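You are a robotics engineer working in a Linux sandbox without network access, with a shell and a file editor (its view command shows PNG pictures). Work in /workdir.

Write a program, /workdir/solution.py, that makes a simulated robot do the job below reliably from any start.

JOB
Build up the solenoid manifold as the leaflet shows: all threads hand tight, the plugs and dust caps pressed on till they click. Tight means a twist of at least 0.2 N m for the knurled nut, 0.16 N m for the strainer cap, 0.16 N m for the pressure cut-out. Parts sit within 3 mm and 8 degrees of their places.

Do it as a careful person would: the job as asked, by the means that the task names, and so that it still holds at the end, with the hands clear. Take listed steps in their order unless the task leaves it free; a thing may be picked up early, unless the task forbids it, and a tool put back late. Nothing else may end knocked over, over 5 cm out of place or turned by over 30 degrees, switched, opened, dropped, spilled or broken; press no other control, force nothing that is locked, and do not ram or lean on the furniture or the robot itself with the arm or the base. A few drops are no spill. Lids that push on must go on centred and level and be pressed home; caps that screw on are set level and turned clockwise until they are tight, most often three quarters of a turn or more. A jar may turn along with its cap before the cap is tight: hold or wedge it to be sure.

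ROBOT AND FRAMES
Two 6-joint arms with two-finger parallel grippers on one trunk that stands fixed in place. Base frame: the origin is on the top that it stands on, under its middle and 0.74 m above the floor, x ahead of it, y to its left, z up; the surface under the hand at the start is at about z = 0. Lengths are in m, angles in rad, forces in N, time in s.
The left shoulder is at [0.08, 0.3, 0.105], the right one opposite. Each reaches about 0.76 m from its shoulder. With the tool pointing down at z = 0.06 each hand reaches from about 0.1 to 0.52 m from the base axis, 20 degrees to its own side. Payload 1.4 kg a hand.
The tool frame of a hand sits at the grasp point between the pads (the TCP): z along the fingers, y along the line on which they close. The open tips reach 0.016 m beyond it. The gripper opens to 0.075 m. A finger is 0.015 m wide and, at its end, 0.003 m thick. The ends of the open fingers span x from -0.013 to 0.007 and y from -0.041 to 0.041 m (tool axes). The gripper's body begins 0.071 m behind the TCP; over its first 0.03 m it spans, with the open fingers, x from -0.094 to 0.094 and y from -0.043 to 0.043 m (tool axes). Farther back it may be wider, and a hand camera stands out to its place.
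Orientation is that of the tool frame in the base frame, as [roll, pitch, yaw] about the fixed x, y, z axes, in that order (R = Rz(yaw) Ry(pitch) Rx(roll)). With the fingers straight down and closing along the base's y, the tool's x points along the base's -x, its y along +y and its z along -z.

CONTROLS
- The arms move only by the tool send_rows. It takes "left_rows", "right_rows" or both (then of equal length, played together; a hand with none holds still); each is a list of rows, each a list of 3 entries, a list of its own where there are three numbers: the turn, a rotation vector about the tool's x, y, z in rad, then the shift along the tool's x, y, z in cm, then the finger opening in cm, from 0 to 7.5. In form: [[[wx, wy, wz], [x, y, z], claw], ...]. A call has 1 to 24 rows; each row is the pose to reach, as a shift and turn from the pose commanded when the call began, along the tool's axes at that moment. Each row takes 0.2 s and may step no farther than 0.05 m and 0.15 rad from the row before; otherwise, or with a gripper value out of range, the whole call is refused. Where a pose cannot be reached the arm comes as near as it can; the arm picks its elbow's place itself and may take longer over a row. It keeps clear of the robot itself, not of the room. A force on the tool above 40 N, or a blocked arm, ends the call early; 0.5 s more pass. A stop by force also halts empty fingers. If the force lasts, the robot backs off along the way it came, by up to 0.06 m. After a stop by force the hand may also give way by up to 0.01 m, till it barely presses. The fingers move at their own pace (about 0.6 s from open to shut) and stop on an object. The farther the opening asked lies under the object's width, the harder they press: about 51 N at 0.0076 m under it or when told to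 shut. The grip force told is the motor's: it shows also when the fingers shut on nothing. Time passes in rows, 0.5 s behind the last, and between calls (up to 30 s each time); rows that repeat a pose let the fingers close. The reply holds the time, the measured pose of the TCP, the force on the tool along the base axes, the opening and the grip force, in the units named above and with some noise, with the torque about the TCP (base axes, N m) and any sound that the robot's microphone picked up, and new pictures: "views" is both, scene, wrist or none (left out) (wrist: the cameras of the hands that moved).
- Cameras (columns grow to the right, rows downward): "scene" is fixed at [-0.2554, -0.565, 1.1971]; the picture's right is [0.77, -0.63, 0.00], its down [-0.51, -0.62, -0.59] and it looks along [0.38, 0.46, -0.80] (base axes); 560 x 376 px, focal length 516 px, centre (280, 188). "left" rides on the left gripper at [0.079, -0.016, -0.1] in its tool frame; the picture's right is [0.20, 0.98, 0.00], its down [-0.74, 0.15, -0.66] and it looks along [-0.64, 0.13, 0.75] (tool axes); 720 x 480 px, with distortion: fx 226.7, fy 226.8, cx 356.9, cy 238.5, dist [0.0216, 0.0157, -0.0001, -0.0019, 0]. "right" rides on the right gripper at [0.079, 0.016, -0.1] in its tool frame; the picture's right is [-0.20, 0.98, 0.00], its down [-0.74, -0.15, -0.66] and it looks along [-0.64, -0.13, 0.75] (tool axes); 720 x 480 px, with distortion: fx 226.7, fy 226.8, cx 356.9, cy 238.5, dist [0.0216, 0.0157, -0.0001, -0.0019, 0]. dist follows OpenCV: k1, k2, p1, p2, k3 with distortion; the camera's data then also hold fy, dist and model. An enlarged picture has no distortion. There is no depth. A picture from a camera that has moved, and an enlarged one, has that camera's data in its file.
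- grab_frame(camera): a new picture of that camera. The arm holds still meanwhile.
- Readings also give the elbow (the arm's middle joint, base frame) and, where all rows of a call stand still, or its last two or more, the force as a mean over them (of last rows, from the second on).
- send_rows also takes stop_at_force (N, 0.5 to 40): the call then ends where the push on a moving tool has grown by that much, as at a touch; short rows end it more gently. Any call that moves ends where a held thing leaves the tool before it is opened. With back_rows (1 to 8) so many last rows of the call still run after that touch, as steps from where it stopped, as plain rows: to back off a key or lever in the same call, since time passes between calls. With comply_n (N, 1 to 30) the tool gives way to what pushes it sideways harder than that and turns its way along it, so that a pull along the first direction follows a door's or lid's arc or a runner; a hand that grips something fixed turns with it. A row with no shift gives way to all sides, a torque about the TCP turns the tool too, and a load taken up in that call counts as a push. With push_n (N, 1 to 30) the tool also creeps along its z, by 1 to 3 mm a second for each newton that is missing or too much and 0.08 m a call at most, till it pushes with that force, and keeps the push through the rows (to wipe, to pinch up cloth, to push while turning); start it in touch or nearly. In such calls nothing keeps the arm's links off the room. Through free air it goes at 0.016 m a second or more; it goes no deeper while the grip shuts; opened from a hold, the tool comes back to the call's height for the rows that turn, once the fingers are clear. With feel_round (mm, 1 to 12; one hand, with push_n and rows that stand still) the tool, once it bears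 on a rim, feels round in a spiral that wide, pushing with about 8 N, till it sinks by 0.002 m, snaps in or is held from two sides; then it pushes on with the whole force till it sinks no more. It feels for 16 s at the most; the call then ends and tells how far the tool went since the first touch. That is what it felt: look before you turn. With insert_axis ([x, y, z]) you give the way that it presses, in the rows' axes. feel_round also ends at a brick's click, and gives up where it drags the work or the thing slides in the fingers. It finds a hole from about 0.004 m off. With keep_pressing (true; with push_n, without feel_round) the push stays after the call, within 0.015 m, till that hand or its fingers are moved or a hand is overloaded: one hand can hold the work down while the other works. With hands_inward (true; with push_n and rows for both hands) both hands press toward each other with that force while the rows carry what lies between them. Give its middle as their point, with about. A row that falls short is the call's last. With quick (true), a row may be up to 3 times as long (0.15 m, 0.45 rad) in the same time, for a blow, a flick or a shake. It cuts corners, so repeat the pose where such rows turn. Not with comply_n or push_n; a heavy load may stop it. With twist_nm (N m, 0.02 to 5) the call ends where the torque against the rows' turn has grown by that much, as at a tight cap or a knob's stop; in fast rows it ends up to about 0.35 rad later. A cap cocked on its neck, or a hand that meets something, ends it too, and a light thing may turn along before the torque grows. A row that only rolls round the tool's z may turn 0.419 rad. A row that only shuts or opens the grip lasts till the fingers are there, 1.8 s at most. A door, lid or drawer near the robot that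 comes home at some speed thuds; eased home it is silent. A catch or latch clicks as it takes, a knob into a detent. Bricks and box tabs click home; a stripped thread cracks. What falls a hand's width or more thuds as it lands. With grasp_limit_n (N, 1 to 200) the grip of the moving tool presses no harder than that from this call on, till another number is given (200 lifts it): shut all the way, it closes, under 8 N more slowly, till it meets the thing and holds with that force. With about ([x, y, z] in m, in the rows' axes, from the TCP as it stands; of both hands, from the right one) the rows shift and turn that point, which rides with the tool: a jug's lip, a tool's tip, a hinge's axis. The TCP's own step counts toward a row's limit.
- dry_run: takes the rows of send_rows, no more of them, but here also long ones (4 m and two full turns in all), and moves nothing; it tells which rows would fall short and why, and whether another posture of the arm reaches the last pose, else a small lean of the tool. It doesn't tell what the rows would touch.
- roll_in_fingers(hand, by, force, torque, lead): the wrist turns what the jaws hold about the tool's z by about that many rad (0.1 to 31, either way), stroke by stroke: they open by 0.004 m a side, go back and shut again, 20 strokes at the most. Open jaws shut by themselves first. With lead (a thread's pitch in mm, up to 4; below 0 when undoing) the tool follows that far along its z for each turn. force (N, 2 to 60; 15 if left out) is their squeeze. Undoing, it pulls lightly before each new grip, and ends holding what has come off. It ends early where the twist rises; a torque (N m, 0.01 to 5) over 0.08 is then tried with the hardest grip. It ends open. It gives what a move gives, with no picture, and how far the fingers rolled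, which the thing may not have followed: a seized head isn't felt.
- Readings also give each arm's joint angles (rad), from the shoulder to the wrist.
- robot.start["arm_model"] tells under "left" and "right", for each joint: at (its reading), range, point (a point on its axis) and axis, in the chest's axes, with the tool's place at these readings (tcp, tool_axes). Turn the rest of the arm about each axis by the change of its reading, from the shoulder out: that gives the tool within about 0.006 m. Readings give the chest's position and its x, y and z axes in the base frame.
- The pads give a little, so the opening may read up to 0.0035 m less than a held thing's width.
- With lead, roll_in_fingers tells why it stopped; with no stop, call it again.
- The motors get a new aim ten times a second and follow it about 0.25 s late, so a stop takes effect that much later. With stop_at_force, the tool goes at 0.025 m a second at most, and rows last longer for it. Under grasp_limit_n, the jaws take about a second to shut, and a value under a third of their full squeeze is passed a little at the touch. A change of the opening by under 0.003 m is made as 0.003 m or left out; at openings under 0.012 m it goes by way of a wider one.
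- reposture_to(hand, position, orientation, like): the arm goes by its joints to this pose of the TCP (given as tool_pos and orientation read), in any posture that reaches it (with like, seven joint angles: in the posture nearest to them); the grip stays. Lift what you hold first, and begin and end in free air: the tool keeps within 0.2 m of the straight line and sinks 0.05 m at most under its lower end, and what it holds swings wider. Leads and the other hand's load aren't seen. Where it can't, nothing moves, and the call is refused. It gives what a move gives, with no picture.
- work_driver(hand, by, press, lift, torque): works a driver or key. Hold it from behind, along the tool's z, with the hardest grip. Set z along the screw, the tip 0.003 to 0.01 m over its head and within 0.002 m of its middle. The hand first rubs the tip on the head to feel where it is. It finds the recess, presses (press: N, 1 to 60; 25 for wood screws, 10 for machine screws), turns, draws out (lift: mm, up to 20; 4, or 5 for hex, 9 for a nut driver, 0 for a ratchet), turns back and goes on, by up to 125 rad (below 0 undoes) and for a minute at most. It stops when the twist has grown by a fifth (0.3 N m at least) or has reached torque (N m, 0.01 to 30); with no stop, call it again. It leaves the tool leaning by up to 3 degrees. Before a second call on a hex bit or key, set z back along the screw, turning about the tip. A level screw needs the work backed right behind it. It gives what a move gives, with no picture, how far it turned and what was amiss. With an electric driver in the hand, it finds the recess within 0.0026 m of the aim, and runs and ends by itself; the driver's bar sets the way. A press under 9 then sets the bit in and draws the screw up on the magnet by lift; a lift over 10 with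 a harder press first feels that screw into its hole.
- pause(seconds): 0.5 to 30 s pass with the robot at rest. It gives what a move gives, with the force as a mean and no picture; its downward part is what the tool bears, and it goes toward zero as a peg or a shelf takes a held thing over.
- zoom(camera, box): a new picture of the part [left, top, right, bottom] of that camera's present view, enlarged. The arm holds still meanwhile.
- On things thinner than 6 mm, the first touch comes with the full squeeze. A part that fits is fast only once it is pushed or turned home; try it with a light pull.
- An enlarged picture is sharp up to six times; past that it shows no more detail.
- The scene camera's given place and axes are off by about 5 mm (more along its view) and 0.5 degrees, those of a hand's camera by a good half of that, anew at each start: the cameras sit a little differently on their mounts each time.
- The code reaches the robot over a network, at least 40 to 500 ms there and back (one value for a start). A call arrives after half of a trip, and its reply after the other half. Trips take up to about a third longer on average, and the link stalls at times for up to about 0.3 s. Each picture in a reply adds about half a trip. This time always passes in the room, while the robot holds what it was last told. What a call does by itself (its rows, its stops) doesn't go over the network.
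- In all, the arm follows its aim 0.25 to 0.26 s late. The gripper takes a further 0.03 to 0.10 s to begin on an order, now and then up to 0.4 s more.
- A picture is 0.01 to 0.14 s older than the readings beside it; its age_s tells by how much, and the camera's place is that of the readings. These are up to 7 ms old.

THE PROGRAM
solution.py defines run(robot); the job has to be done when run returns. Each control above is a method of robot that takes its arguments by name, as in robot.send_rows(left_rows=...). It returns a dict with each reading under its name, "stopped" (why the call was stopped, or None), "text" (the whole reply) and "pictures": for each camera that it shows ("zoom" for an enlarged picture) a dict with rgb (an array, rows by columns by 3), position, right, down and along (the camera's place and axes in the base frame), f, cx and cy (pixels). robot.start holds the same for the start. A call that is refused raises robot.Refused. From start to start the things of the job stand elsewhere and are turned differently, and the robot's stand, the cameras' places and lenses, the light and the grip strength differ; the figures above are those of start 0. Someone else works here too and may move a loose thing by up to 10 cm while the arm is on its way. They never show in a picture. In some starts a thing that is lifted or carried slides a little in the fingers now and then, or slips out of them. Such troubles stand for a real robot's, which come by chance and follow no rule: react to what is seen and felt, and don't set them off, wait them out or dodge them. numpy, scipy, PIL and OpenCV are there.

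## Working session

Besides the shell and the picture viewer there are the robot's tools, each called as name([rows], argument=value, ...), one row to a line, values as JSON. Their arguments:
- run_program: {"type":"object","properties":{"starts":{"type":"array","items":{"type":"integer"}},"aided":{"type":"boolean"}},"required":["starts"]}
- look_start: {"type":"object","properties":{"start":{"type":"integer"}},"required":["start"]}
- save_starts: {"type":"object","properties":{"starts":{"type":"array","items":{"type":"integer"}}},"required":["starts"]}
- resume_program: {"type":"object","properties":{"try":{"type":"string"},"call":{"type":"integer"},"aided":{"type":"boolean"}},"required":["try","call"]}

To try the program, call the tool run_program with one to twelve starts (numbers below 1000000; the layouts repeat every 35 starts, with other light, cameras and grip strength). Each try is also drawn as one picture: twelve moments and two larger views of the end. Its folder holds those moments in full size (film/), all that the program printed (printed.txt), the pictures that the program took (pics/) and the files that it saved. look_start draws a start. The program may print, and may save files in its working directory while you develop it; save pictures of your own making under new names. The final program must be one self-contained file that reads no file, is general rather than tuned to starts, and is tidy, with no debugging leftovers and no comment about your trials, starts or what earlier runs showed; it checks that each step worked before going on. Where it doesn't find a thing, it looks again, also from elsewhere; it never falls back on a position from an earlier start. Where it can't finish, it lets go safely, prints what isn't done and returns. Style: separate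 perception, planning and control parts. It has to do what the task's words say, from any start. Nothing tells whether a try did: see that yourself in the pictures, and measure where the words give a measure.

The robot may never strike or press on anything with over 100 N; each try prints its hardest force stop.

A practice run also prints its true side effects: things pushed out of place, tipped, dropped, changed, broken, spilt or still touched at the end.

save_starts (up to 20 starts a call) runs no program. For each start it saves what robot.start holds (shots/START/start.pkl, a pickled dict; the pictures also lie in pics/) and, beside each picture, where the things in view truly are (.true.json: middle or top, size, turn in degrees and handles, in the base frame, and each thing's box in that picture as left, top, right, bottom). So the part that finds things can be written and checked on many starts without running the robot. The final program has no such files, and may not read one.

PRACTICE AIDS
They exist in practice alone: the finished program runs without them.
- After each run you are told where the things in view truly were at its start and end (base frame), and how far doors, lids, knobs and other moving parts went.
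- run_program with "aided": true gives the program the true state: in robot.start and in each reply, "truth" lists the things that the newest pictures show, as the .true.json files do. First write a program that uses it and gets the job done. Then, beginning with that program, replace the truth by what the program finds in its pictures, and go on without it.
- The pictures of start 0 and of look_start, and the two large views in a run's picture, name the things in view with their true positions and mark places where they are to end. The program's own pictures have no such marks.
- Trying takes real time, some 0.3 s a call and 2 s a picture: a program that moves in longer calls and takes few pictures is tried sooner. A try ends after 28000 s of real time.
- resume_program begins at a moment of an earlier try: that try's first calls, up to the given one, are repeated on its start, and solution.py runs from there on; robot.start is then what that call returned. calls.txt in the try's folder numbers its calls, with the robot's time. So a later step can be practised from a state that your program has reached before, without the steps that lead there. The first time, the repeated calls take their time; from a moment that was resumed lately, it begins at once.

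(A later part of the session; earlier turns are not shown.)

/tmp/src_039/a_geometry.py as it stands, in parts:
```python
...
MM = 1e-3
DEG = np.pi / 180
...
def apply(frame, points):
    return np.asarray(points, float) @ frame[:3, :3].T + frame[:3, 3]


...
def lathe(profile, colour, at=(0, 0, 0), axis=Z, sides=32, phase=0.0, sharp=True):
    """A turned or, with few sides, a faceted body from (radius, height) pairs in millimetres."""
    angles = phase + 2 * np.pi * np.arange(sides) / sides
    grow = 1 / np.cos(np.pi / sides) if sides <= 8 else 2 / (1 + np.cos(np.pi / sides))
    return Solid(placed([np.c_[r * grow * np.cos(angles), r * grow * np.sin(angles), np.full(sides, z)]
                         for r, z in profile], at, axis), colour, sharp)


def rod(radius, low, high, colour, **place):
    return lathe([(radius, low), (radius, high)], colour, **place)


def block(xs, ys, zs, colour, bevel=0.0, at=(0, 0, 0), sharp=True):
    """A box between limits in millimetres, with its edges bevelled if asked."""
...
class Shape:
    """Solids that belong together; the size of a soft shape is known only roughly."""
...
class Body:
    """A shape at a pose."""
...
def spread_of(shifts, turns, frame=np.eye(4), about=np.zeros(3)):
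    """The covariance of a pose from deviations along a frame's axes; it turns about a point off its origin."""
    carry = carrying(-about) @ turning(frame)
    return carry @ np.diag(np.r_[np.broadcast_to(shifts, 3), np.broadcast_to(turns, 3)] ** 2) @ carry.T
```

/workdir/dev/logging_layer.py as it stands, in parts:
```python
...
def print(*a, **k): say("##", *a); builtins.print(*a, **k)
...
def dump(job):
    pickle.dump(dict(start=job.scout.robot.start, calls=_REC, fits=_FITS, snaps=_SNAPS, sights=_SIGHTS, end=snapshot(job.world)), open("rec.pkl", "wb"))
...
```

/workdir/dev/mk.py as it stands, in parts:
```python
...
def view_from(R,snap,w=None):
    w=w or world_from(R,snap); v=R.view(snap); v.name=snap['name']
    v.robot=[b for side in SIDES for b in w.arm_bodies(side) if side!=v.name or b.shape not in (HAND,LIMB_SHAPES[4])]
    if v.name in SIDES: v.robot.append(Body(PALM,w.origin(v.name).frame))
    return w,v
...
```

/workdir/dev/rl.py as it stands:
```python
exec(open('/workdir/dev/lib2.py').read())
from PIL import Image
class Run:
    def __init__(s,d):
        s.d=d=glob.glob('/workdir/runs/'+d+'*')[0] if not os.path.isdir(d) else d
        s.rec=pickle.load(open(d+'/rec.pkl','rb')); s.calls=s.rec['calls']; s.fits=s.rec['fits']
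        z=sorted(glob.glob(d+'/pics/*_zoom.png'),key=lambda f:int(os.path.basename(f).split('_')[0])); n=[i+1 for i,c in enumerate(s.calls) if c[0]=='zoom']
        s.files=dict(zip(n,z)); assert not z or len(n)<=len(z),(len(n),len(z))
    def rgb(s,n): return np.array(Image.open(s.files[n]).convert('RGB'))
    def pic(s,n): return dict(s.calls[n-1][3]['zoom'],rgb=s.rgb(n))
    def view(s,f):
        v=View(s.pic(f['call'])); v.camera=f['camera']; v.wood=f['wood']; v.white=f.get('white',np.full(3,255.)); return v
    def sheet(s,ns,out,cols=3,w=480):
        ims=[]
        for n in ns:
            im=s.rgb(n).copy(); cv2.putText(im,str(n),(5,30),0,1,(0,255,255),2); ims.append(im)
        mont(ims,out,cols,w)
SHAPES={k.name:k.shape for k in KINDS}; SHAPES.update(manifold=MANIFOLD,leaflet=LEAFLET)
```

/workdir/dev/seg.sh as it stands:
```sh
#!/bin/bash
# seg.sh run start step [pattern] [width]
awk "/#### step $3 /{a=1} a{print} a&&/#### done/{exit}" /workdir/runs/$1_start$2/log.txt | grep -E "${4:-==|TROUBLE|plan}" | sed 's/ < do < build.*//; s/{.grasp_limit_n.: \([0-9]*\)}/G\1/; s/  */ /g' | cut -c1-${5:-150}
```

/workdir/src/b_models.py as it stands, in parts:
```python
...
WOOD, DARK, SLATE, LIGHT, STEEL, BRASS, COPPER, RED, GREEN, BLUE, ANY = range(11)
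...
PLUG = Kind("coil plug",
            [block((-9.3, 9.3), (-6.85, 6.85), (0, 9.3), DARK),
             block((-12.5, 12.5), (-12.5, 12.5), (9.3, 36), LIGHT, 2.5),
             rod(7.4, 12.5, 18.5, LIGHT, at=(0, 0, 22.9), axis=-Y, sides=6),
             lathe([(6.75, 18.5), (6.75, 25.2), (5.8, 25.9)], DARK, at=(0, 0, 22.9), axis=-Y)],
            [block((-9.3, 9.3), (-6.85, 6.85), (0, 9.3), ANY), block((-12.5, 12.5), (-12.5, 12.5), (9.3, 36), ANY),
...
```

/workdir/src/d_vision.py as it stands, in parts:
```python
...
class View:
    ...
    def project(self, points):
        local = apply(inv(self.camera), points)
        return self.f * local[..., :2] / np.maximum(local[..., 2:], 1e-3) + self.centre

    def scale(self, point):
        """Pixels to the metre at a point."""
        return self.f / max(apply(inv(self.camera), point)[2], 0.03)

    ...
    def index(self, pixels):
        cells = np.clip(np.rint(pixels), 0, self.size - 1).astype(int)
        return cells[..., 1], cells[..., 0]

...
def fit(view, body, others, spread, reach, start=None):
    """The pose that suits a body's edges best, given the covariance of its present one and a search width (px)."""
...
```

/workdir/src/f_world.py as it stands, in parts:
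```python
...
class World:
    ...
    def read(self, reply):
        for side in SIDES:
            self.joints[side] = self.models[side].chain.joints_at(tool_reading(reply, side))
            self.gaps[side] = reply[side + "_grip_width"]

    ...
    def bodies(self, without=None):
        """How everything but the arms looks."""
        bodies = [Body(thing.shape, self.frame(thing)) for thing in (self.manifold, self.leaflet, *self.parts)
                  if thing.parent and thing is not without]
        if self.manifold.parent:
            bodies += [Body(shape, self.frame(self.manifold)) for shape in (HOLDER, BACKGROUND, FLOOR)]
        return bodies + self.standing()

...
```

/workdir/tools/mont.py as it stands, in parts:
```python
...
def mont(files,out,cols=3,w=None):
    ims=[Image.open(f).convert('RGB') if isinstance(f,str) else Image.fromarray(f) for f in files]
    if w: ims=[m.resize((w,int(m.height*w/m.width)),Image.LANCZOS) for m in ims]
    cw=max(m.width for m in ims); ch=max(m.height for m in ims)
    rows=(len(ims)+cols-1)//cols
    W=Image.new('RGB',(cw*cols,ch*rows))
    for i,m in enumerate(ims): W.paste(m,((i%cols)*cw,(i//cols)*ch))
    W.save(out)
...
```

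```bash
cd /workdir && dev/seg.sh 040 179 17 "==|TROUBLE|plan|SEATED|cand|fit.*plug" 170 | awk '/== fit_on/{exit} {print}' | tail -32; dev/seg.sh 040 179 17 "SEATED" 190; cat dev/show.py; python3 dev/show.py 040 3 179:1054,1058,1063,1088,1090,1092
```

```text
== grasp coil plug [164.6 -52.7 12.5] 2153s
 fit right coil plug q0.76 n559 s0.3 | 0.1 0.2 0.1 -0.0 0.1 0.0
 fit right coil plug q0.74 n552 s0.2 | -0.0 0.2 -0.4 -0.1 -0.0 -0.0
 plan coil plug cpu 3.1 r(0.158 -0.148) t0 o9 c0.4 | r(0.170 -0.154) t37 o9 c1.3 | r(0.165 0.079) t-52 o9 c1.3 | l(0.172 0.087) t0 o9 c0.3 | l(0.300 0.179) t0 o4 c0.9
== carry coil plug [163.5 -53.5 52.5] 2172s
 fit right coil plug q0.68 n428 s0.3 | 0.4 0.1 -0.2 0.1 0.1 0.0
== set_down coil plug [ 166.5 -145.1 57.6] 2178s
 plan coil plug cpu 2.9 r(0.170 -0.154) t37 o9 c2.0 | r(0.165 0.079) t-52 o9 c1.3 | l(0.172 0.087) t0 o9 c0.3 | l(0.300 0.179) t0 o4 c0.9
== inspect coil plug [ 165. -144. 12.5] 2189s
 cand 1017 [ 165. -144.] coil plug up [1. 0. 0.] m915 q0.67 cpu 0.7
 fit right coil plug q0.68 n477 s0.2 | 0.0 -0.0 0.7 0.1 0.4 0.0
 plan coil plug cpu 2.9 r(0.169 -0.149) t37 o9 c1.7 | r(0.165 0.079) t-52 o9 c1.3 | l(0.172 0.087) t0 o9 c0.3 | l(0.300 0.179) t0 o4 c0.9
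== grasp coil plug [ 163.9 -139.7 12.5] 2196s
 fit right coil plug q0.72 n503 s0.2 | -0.1 0.1 0.5 -0.1 0.2 0.2
 fit right coil plug q0.73 n507 s0.3 | -0.2 0.1 0.4 -0.1 0.2 0.1
 plan coil plug cpu 2.8 r(0.165 0.080) t-52 o9 c1.0 | l(0.172 0.087) t0 o9 c0.3 | l(0.300 0.179) t0 o4 c0.9
== carry coil plug [ 163.3 -139.7 55.3] 2220s
 fit right coil plug q0.42 n450 s7.5 | 0.2 -0.3 2.0 -0.3 0.0 0.2
 fit right coil plug q0.44 n468 s0.8 | 0.2 -0.5 2.3 1.1 -0.2 0.1
== set_down coil plug [165.7 85.1 66.7] 2230s
 plan coil plug cpu 0.0 l(0.172 0.087) t0 o9 c1.1 | l(0.300 0.179) t0 o4 c0.9
== inspect coil plug [165. 87. 18.] 2239s
 cand 1041 [165. 87.] coil plug up [0. 0. 1.] m752 q0.54 LEAN cpu 3.3
 fit left coil plug q0.59 n433 s0.1 | 0.9 -0.0 1.1 -0.0 -2.9 0.1
 plan coil plug cpu 0.0 l(0.169 0.090) t-17 o9 c0.8 | l(0.300 0.179) t0 o4 c0.9
== grasp coil plug [167.9 90.3 18.1] 2249s
 fit left coil plug q0.45 n551 s1.8 | 1.1 0.8 -0.3 0.0 -0.3 0.3
 fit left coil plug q0.39 n552 s0.4 | 0.7 0.1 -0.8 -0.1 -0.2 0.1
 plan coil plug cpu 0.0 l(0.299 0.179) t0 o4 c0.9
== carry coil plug [167.2 91.8 59.5] 2267s
 fit left coil plug q0.40 n441 s3.3 | -1.1 0.0 -1.9 0.1 1.9 0.3
 fit left coil plug q0.31 n453 s0.6 | -0.1 -0.2 -1.3 -0.5 -2.3 0.2
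 SEATED coil plug True [ 72. -39.1 69. ] [ 0. 0. -0.] sd 4.0 TRUTH coil plug [0.297, 0.178, 0.095] y-98.0 t29 [0.069, 0.12]
 SEATED coil plug True [ 72. -39.1 69. ] [ 0. 0. -0.] sd 4.0 TRUTH coil plug [0.297, 0.179, 0.095] y-98.0 t31 [0.07, 0.12]
 SEATED coil plug True [ 72. -39.1 69. ] [ 0. 0. -0.] sd 4.0 TRUTH coil plug [0.297, 0.179, 0.095] y-98.0 t30 [0.07, 0.12]
 SEATED coil plug True [ 72. -39.1 69. ] [ 0. 0. -0.] sd 4.0 TRUTH coil plug [0.298, 0.179, 0.094] y-98.0 t28 [0.069, 0.119]
import sys
exec(open('/workdir/dev/rl.py').read())
ims=[]; runs={}
for a in sys.argv[3:]:
    s,ns=a.split(':'); r=runs.setdefault(s,None) or Run('/workdir/runs/%s_start%s'%(sys.argv[1],s)); runs[s]=r
    for n in ns.split(','):
        im=r.rgb(int(n)).copy(); cv2.putText(im,s+':'+n,(5,30),0,1,(0,255,255),2); ims.append(im)
cols=int(sys.argv[2]); mont(ims,'/workdir/pics/a.png',cols,min(720,1500//cols))
```

View /workdir/pics/a.png

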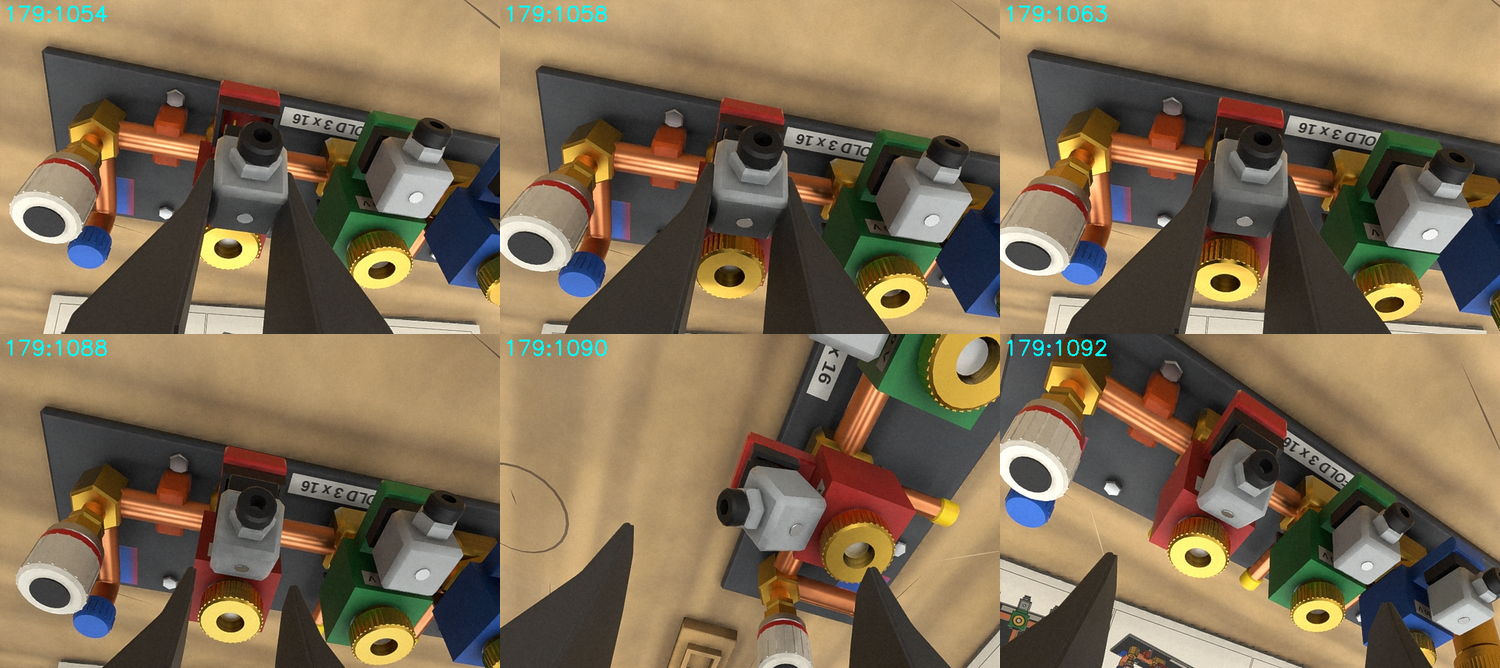

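```bash
cd /workdir && cat dev/ov.py; cat dev/confirm_test.py; grep -n "^\[104[0-9]\] zoom\|^\[105[0-9]\] zoom" runs/040_start179/log.txt | tr '\n' ' '; python3 dev/ov.py 040 2 179:1041,1043,1054,1088; grep -h "SEATED" runs/0{33,38,39,40}_*/log.txt | awk '{s=($0~/ False /)?"False":"True"; n=$2" "$3; u=($0~/sd 4.0/)?"unmeasured":"measured"; c[n" "s" "u]++} END{for(k in c) print k, c[k]}' | sort
```

```text
# ov.py RUN COLS start:call[,call] ... : overlays of the believed things on pictures (after the last fit in that picture)
import sys
exec(open('/workdir/dev/mk.py').read())
ims=[]; runs={}
for a in sys.argv[3:]:
    s,ns=a.split(':'); R=runs.get(s) or Run('/workdir/runs/%s_start%s'%(sys.argv[1],s)); runs[s]=R
    for n in map(int,ns.split(',')):
        im=R.rgb(n).copy(); last={}
        for f in R.fits:
            if f['call']==n: last[f['shape']]=f
        for k,f in enumerate(last.values()):
            w,v=view_from(R,f); b=Body(SHAPES[f['shape']],f['frame'])
            others=[o for o in w.bodies() if o.shape is not b.shape]
            for p in Outline(v,b,others).pixels: cv2.circle(im,(int(round(p[0])),int(round(p[1]))),1,(0,255,255) if f['shape']=='manifold' else (255,0,255),-1)
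        cv2.putText(im,'%s:%d'%(s,n),(5,30),0,1,(0,255,255),2); ims.append(im)
cols=int(sys.argv[2]); mont(ims,'/workdir/pics/a.png',cols,min(720,1500//cols))
# confirm_test.py RUN start:calls -> identify as confirm does, with the believed part
import sys
exec(open('/workdir/dev/mk.py').read())
ims=[]
_ev=evidence
def evidence(a,b):
    e=_ev(a,b); print('   ev %.3f q%.2f n%d'%(e,a.quality,a.count),end=''); return e
for a in sys.argv[2:]:
    s,ns=a.split(':'); R=Run('/workdir/runs/%s_start%s'%(sys.argv[1],s))
    for n in map(int,ns.split(',')):
        for S in [x for x in R.rec['sights'] if x['call']==n][:1]:
            w,v=view_from(R,snap_at(R,n)); K=KB[S['kind']]
            p=next((p for p in w.loose(S['place'],0.03) if p.kind is K),None)
            class E: world=w
            f=Finder(E).identify(v,S['place'],[K],0.018,p)
            print('\n',s,n,K.name,f.frame[2,:3].round(1),'m%.0f q%.2f'%(f.merit,f.quality),'was %.2f'%S['quality'],'raw %.2f'%(f.fit.quality if f.fit else 0),v.name,(apply(f.frame,K.hull.middle)/MM).round(1))
            im=v.rgb.copy()
            if f.fit:
                for q,ok in zip(f.fit.pixels,f.fit.seen): cv2.circle(im,(int(round(q[0])),int(round(q[1]))),1,(0,255,0) if ok>0.3 else (255,0,255),-1)
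            c=np.int32(v.project(apply(f.frame,K.hull.middle))); h=int(2*K.shape.radius*v.scale(f.frame[:3,3])); im=np.pad(im,((h,h),(h,h),(0,0)))[c[1]:c[1]+2*h,c[0]:c[0]+2*h]
            im=cv2.resize(im,(300,300),interpolation=cv2.INTER_CUBIC); cv2.putText(im,'%s:%d'%(s,n),(5,20),0,0.6,(0,255,255),2); ims.append(im)
mont(ims,'/workdir/pics/a.png',min(5,len(ims)),300)
2302:[1041] zoom left 2309:[1043] zoom left 2313:[1045] zoom left 2330:[1053] zoom left 2332:[1054] zoom left 2345:[1058] zoom left blue coil True measured 47
blue dust True measured 48
coil plug True measured 136
coil plug True unmeasured 4
green coil True measured 47
knurled nut False measured 23
knurled nut True measured 143
mesh strainer True measured 48
pressure cut-out True measured 65
red coil True measured 47
red dust True measured 48
seal ring False measured 23
seal ring True measured 143
strainer cap True measured 58
```

View /workdir/pics/a.png

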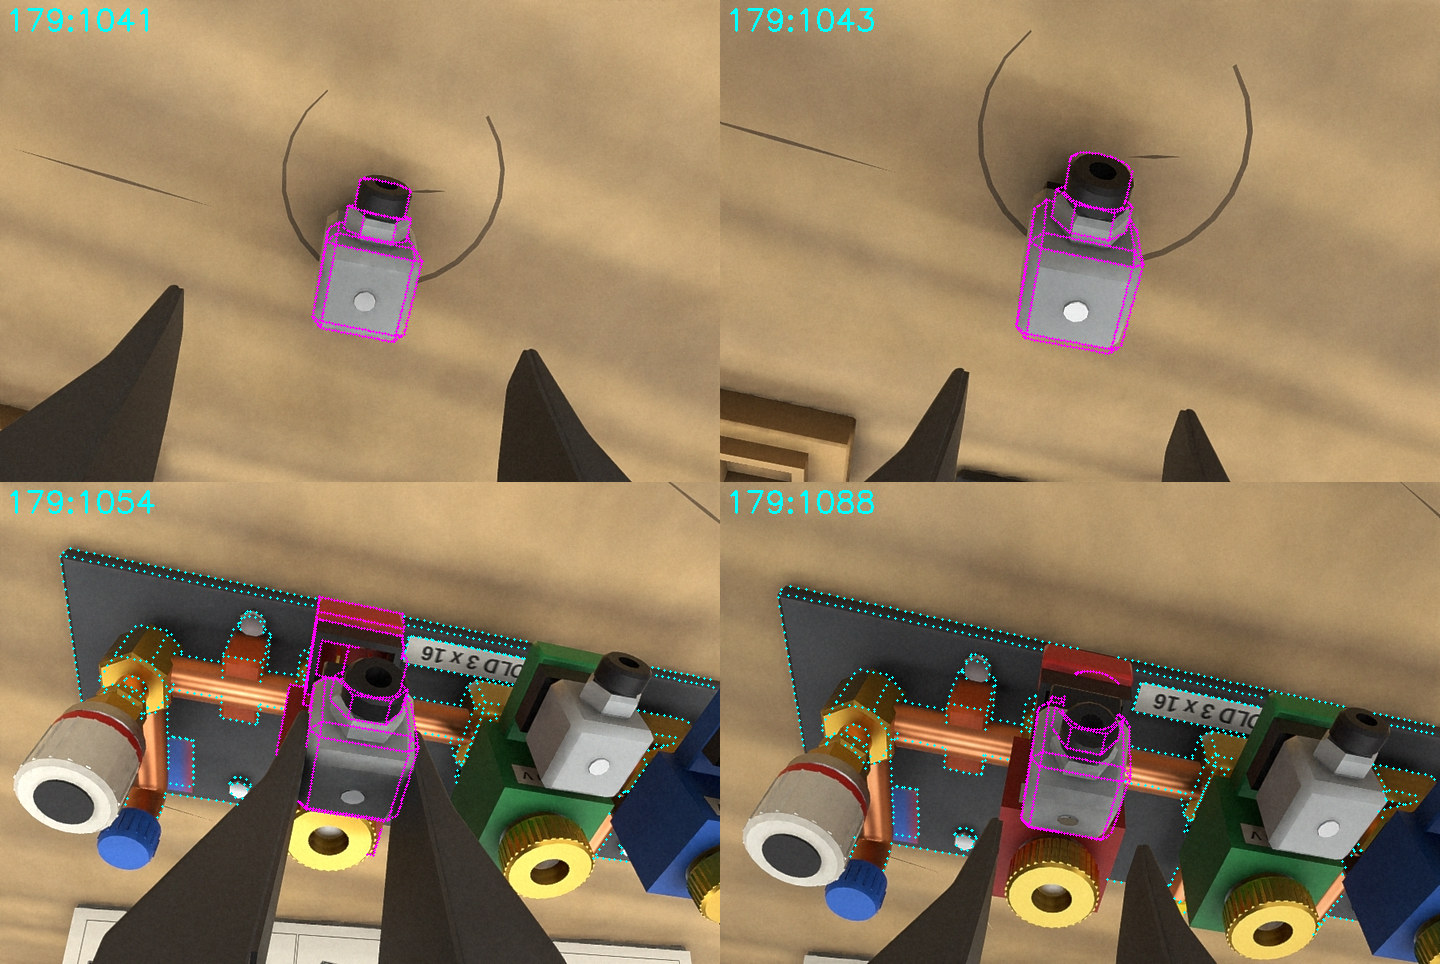

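```bash
cd /workdir && sed -n 110,222p src/a_geometry.py; cat > dev/plug_set.py <<'E'
# collects well-fitted plug pictures -> /tmp/plugset.pkl (list of (run dir, fit index))
exec(open('/workdir/dev/mk.py').read())
rng=np.random.default_rng(0); out=[]; ims=[]
for d in sorted(glob.glob('runs/039_*')+glob.glob('runs/040_*')):
    R=Run(d); L=[i for i,f in enumerate(R.fits) if f['shape']=='coil plug' and f['name']!='scene' and f['count']>380 and f['quality']>0.5 and not (d.endswith('179') and f['call']>1040)]
    for i in rng.choice(L,min(len(L),7),replace=False):
        f=R.fits[i]; w,v=view_from(R,f); m=apply(f['frame'],PLUG.hull.middle)
        others=[b for b in w.bodies() if not (b.shape is PLUG.shape and np.linalg.norm(apply(b.frame,PLUG.hull.middle)-m)<0.02)]
        out.append((d,int(i)))
        c=np.int32(v.project(m)); h=int(1.15*PLUG.shape.radius*v.scale(m)); im=np.pad(v.rgb,((h,h),(h,h),(0,0)))[c[1]:c[1]+2*h,c[0]:c[0]+2*h]
        if im.size: ims.append(cv2.resize(im,(300,300),interpolation=cv2.INTER_CUBIC))
pickle.dump(out,open('/tmp/plugset.pkl','wb')); print(len(out))
mont([np.uint8(255*(im/255)**0.7) for im in ims[::11][:15]],'pics/a.png',5,300)
E
python3 dev/plug_set.py
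```

```text
        entry = entries.max(1, initial=-np.inf)
        met = (entry > 0) & (entry < np.where(rate > 0, reach, np.inf).min(1, initial=np.inf))
        return near[met], entry[met], entries[met].argmax(1)

    def distance(self, points):
        """A close lower bound of the points' distance from the body; below zero inside it."""
        return (points @ self.normals.T - self.offsets).max(1)


def placed(rings, at, axis):
    """Rings given in millimetres about the z axis, turned onto another axis and put at a place."""
    return (np.asarray(rings, float) @ rot(turn_between(Z, axis)).T + at) * MM


def lathe(profile, colour, at=(0, 0, 0), axis=Z, sides=32, phase=0.0, sharp=True):
    """A turned or, with few sides, a faceted body from (radius, height) pairs in millimetres."""
    angles = phase + 2 * np.pi * np.arange(sides) / sides
    grow = 1 / np.cos(np.pi / sides) if sides <= 8 else 2 / (1 + np.cos(np.pi / sides))
    return Solid(placed([np.c_[r * grow * np.cos(angles), r * grow * np.sin(angles), np.full(sides, z)]
                         for r, z in profile], at, axis), colour, sharp)


def rod(radius, low, high, colour, **place):
    return lathe([(radius, low), (radius, high)], colour, **place)


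def block(xs, ys, zs, colour, bevel=0.0, at=(0, 0, 0), sharp=True):
    """A box between limits in millimetres, with its edges bevelled if asked."""
    def ring(z, inset, cut):
        (x0, x1), (y0, y1) = (xs[0] + inset, xs[1] - inset), (ys[0] + inset, ys[1] - inset)
        if not bevel:
            return [(x0, y0, z), (x1, y0, z), (x1, y1, z), (x0, y1, z)]
        return [(x0 + cut, y0, z), (x1 - cut, y0, z), (x1, y0 + cut, z), (x1, y1 - cut, z),
                (x1 - cut, y1, z), (x0 + cut, y1, z), (x0, y1 - cut, z), (x0, y0 + cut, z)]

    levels = [(zs[0], 0, 0), (zs[1], 0, 0)]
    if bevel:
        levels = [(zs[0], bevel, 0.01), (zs[0] + bevel, 0, bevel), (zs[1] - bevel, 0, bevel), (zs[1], bevel, 0.01)]
    return Solid(placed([ring(*level) for level in levels], at, Z), colour, sharp)


def tube(inner, outer, low, high, colour, sides=20):
    """A hollow cylinder as a list of convex staves."""
    staves = []
    for k in range(sides):
        a, b = (np.array([np.cos(t), np.sin(t)]) * 2 / (1 + np.cos(np.pi / sides))
                for t in 2 * np.pi * np.array([k - 0.01, k + 1.01]) / sides)
        staves.append(Solid(np.array([[(*p, z) for p in (inner * a, outer * a, outer * b, inner * b)]
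                                      for z in (low, high)]) * MM, colour))
    return staves


class Shape:
    """Solids that belong together; the size of a soft shape is known only roughly."""

    def __init__(self, solids, soft=False):
        self.solids, self.soft = solids, soft
        self.corners = np.concatenate([solid.corners for solid in solids])
        self.middle = (self.corners.min(0) + self.corners.max(0)) / 2
        self.half = np.ptp(self.corners, axis=0) / 2
        self.radius = np.linalg.norm(self.corners - self.middle, axis=1).max()


def box_distance(thing, points):
    """The points' distance from the bounding box of a solid or a shape."""
    beyond = np.abs(points - thing.middle) - thing.half
    outside = np.maximum(beyond, 0)
    return np.sqrt(np.einsum("ij,ij->i", outside, outside)) + np.minimum(beyond.max(1), 0)


class Body:
    """A shape at a pose."""

    def __init__(self, shape, frame):
        self.shape, self.frame = shape, frame

    @property
    def middle(self):
        return apply(self.frame, self.shape.middle)


def clearances(bodies, centres, radii, most):
    """How far each sphere is from the nearest of the bodies, up to a most."""
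    result = np.full(len(centres), float(most))
    low, high = (centres - radii[:, None]).min(0, initial=9), (centres + radii[:, None]).max(0, initial=-9)
    for body in bodies:
        if np.linalg.norm(body.middle - np.clip(body.middle, low, high)) > body.shape.radius + most:
            continue
        local = apply(inv(body.frame), centres)
        near = np.flatnonzero(box_distance(body.shape, local) - radii < result)
        local, sizes = local[near], radii[near]
        for solid in body.shape.solids if len(near) else ():
            rough = box_distance(solid, local) - sizes
            close = np.flatnonzero(rough < result[near])
            exact = np.maximum(rough[close], solid.distance(local[close]) - sizes[close])
            result[near[close]] = np.minimum(result[near[close]], exact)
    return result


def carrying(offset):
    """Takes a step of a frame to the step of a point that rides with it at an offset."""
    return np.block([[np.eye(3), np.cross(offset, np.eye(3))], [np.zeros((3, 3)), np.eye(3)]])


def turning(frame):
    """Takes a step from a frame's axes to the outer ones."""
    return np.kron(np.eye(2), frame[:3, :3])


def spread_of(shifts, turns, frame=np.eye(4), about=np.zeros(3)):
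    """The covariance of a pose from deviations along a frame's axes; it turns about a point off its origin."""
    carry = carrying(-about) @ turning(frame)
    return carry @ np.diag(np.r_[np.broadcast_to(shifts, 3), np.broadcast_to(turns, 3)] ** 2) @ carry.T
168
```

View /workdir/pics/a.png

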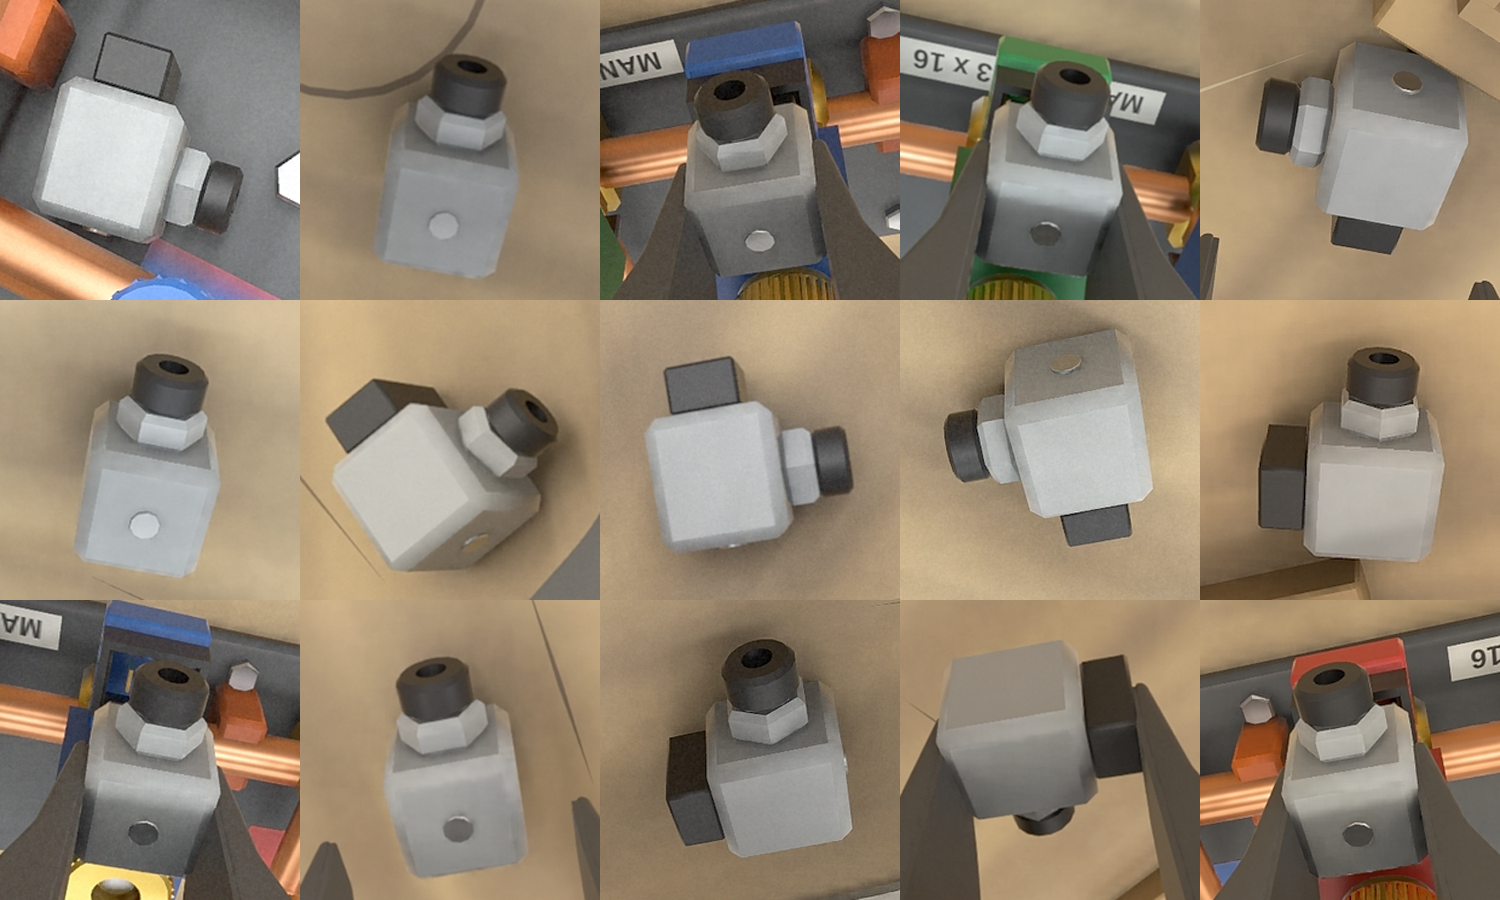

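```bash
cd /workdir && cat > dev/plug_opt.py <<'E'
exec(open('/workdir/dev/mk.py').read())
from multiprocessing import Pool
cv2.setNumThreads(1)
S=[]; runs={}
for d,i in pickle.load(open('/tmp/plugset.pkl','rb'))[::2]:
    R=runs.get(d) or Run(d); runs={d:R}; f=R.fits[i]; w,v=view_from(R,f); m=apply(f['frame'],PLUG.hull.middle)
    others=[b for b in w.bodies() if not (b.shape is PLUG.shape and np.linalg.norm(apply(b.frame,PLUG.hull.middle)-m)<0.02)]
    v.shades; S.append((v,f['frame'],others))
def shape(p):
    g=dict(at=(0,0,p['gz']),axis=-Y)
    return Shape([block((-p['fx'],p['fx']),(-p['fy'],p['fy']),(p['f0'],p['z0']),DARK),block((-12.5,12.5),(-12.5,12.5),(p['z0'],36),LIGHT,p['bev']),
      lathe([(p['hr'],12.5),(p['hr'],p['he']-p['hc']),(p['hr']-p['hc'],p['he'])],LIGHT,sides=6,**g) if p['hc']>0 else rod(p['hr'],12.5,p['he'],LIGHT,sides=6,**g),
      lathe([(p['gr'],p['he']),(p['gr'],p['ge']-p['gc']),(p['gr']-p['gd'],p['ge'])],DARK,**g),
      rod(p['sr'],36,36+p['sh'],ANY),rod(p['or'],p['ge']-1,p['ge']+0.05,ANY,**g)])
def score(p):
    sh=shape(p) if p else PLUG.shape
    return np.mean([fit(v,Body(sh,f),o,spread_of(0.7*MM,1*DEG),4).quality for v,f,o in S])
p=dict(sr=2.6,sh=0.5,**{'or':2.9},hc=0.0,hr=7.4,he=18.5,gr=6.75,ge=25.9,gc=0.7,gd=0.95,gz=22.9,bev=2.5,z0=9.3,fx=9.3,fy=6.85,f0=0)
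with Pool(2) as P:
    t=time.time(); old,best=P.map(score,[None,p]); print('old %.3f new %.3f'%(old,best),time.time()-t,flush=True)
    for step in (0.4,0.2):
        for k in p:
            for _ in range(3):
                C=[{**p,k:round(p[k]+s*step,2)} for s in (-1,1)]
                if k in('sh','gc','gd') and C[0][k]<=0: C[0][k]=0.05
                q=P.map(score,C); i=int(np.argmax(q))
                if q[i]<best+0.0007: break
                p,best=C[i],q[i]
        print('%.3f'%best,p,flush=True)
E
OMP_NUM_THREADS=1 OPENBLAS_NUM_THREADS=1 timeout 570 python3 dev/plug_opt.py
```

```text
old 0.674 new 0.686 3.0268752574920654
0.726 {'sr': 2.6, 'sh': 0.5, 'or': 2.9, 'hc': 0.0, 'hr': 7.4, 'he': 19.3, 'gr': 6.75, 'ge': 25.9, 'gc': 1.1, 'gd': 0.95, 'gz': 22.9, 'bev': 2.5, 'z0': 9.3, 'fx': 9.7, 'fy': 6.85, 'f0': 0}
0.735 {'sr': 2.6, 'sh': 0.7, 'or': 2.9, 'hc': 0.0, 'hr': 7.2, 'he': 19.3, 'gr': 6.75, 'ge': 25.9, 'gc': 1.1, 'gd': 0.95, 'gz': 22.9, 'bev': 2.5, 'z0': 9.1, 'fx': 9.5, 'fy': 6.85, 'f0': 0}
```

```bash
cd /workdir && python3 - <<'E'
s=open('dev/plug_opt.py').read()
s=s.replace("block((-12.5,12.5),(-12.5,12.5),(p['z0'],36)","block((-p['bx'],p['bx']),(-p['by'],p['by']),(p['z0'],36)")
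s=s[:s.index("p=dict(")]+'''p={'sr': 2.6, 'sh': 0.7, 'or': 2.9, 'hc': float(sys.argv[1]), 'hr': 7.3, 'he': 19.3, 'gr': 6.75, 'ge': 25.9, 'gc': 1.1, 'gd': 0.95, 'gz': 22.9, 'bev': float(sys.argv[2]), 'z0': 9.1, 'fx': 9.5, 'fy': 6.85, 'f0': 0,'bx':12.5,'by':12.5}
with Pool(2) as P:
    for step in (0.3,0.25,0.2,0.15):
        C=[{**p,k:p[k]+s*step} for k in p for s in (-1,1)]; q=np.array(P.map(score,C+[p])); q0=q[-1]; q=q[:-1].reshape(-1,2)
        curv=np.maximum(2*q0-q.sum(1),0.002); mv=np.clip(0.5*(q[:,1]-q[:,0])/curv,-1,1)*step*0.7
        print('%.3f'%q0,{k:float(v) for k,v in p.items()},flush=True)
        p={k:round(v+m,2) for (k,v),m in zip(p.items(),mv)}
'''
open('dev/plug_opt2.py','w').write(s)
E
export OMP_NUM_THREADS=1 OPENBLAS_NUM_THREADS=1; timeout 570 python3 dev/plug_opt2.py 0.8 2.2
```

```text
0.711 {'sr': 2.6, 'sh': 0.7, 'or': 2.9, 'hc': 0.8, 'hr': 7.3, 'he': 19.3, 'gr': 6.75, 'ge': 25.9, 'gc': 1.1, 'gd': 0.95, 'gz': 22.9, 'bev': 2.2, 'z0': 9.1, 'fx': 9.5, 'fy': 6.85, 'f0': 0.0, 'bx': 12.5, 'by': 12.5}
0.747 {'sr': 2.67, 'sh': 0.75, 'or': 2.81, 'hc': 0.91, 'hr': 7.31, 'he': 19.21, 'gr': 6.77, 'ge': 25.97, 'gc': 0.94, 'gd': 0.84, 'gz': 22.88, 'bev': 2.41, 'z0': 9.31, 'fx': 9.65, 'fy': 6.85, 'f0': -0.09, 'bx': 12.45, 'by': 12.41}
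0.764 {'sr': 2.7, 'sh': 0.63, 'or': 2.79, 'hc': 0.99, 'hr': 7.32, 'he': 19.16, 'gr': 6.71, 'ge': 25.87, 'gc': 1.09, 'gd': 0.95, 'gz': 22.95, 'bev': 2.41, 'z0': 9.16, 'fx': 9.53, 'fy': 6.75, 'f0': 0.06, 'bx': 12.56, 'by': 12.49}
0.767 {'sr': 2.72, 'sh': 0.67, 'or': 2.79, 'hc': 1.09, 'hr': 7.34, 'he': 19.1, 'gr': 6.72, 'ge': 25.93, 'gc': 1.05, 'gd': 0.88, 'gz': 22.85, 'bev': 2.49, 'z0': 9.23, 'fx': 9.66, 'fy': 6.79, 'f0': 0.03, 'bx': 12.54, 'by': 12.48}
```

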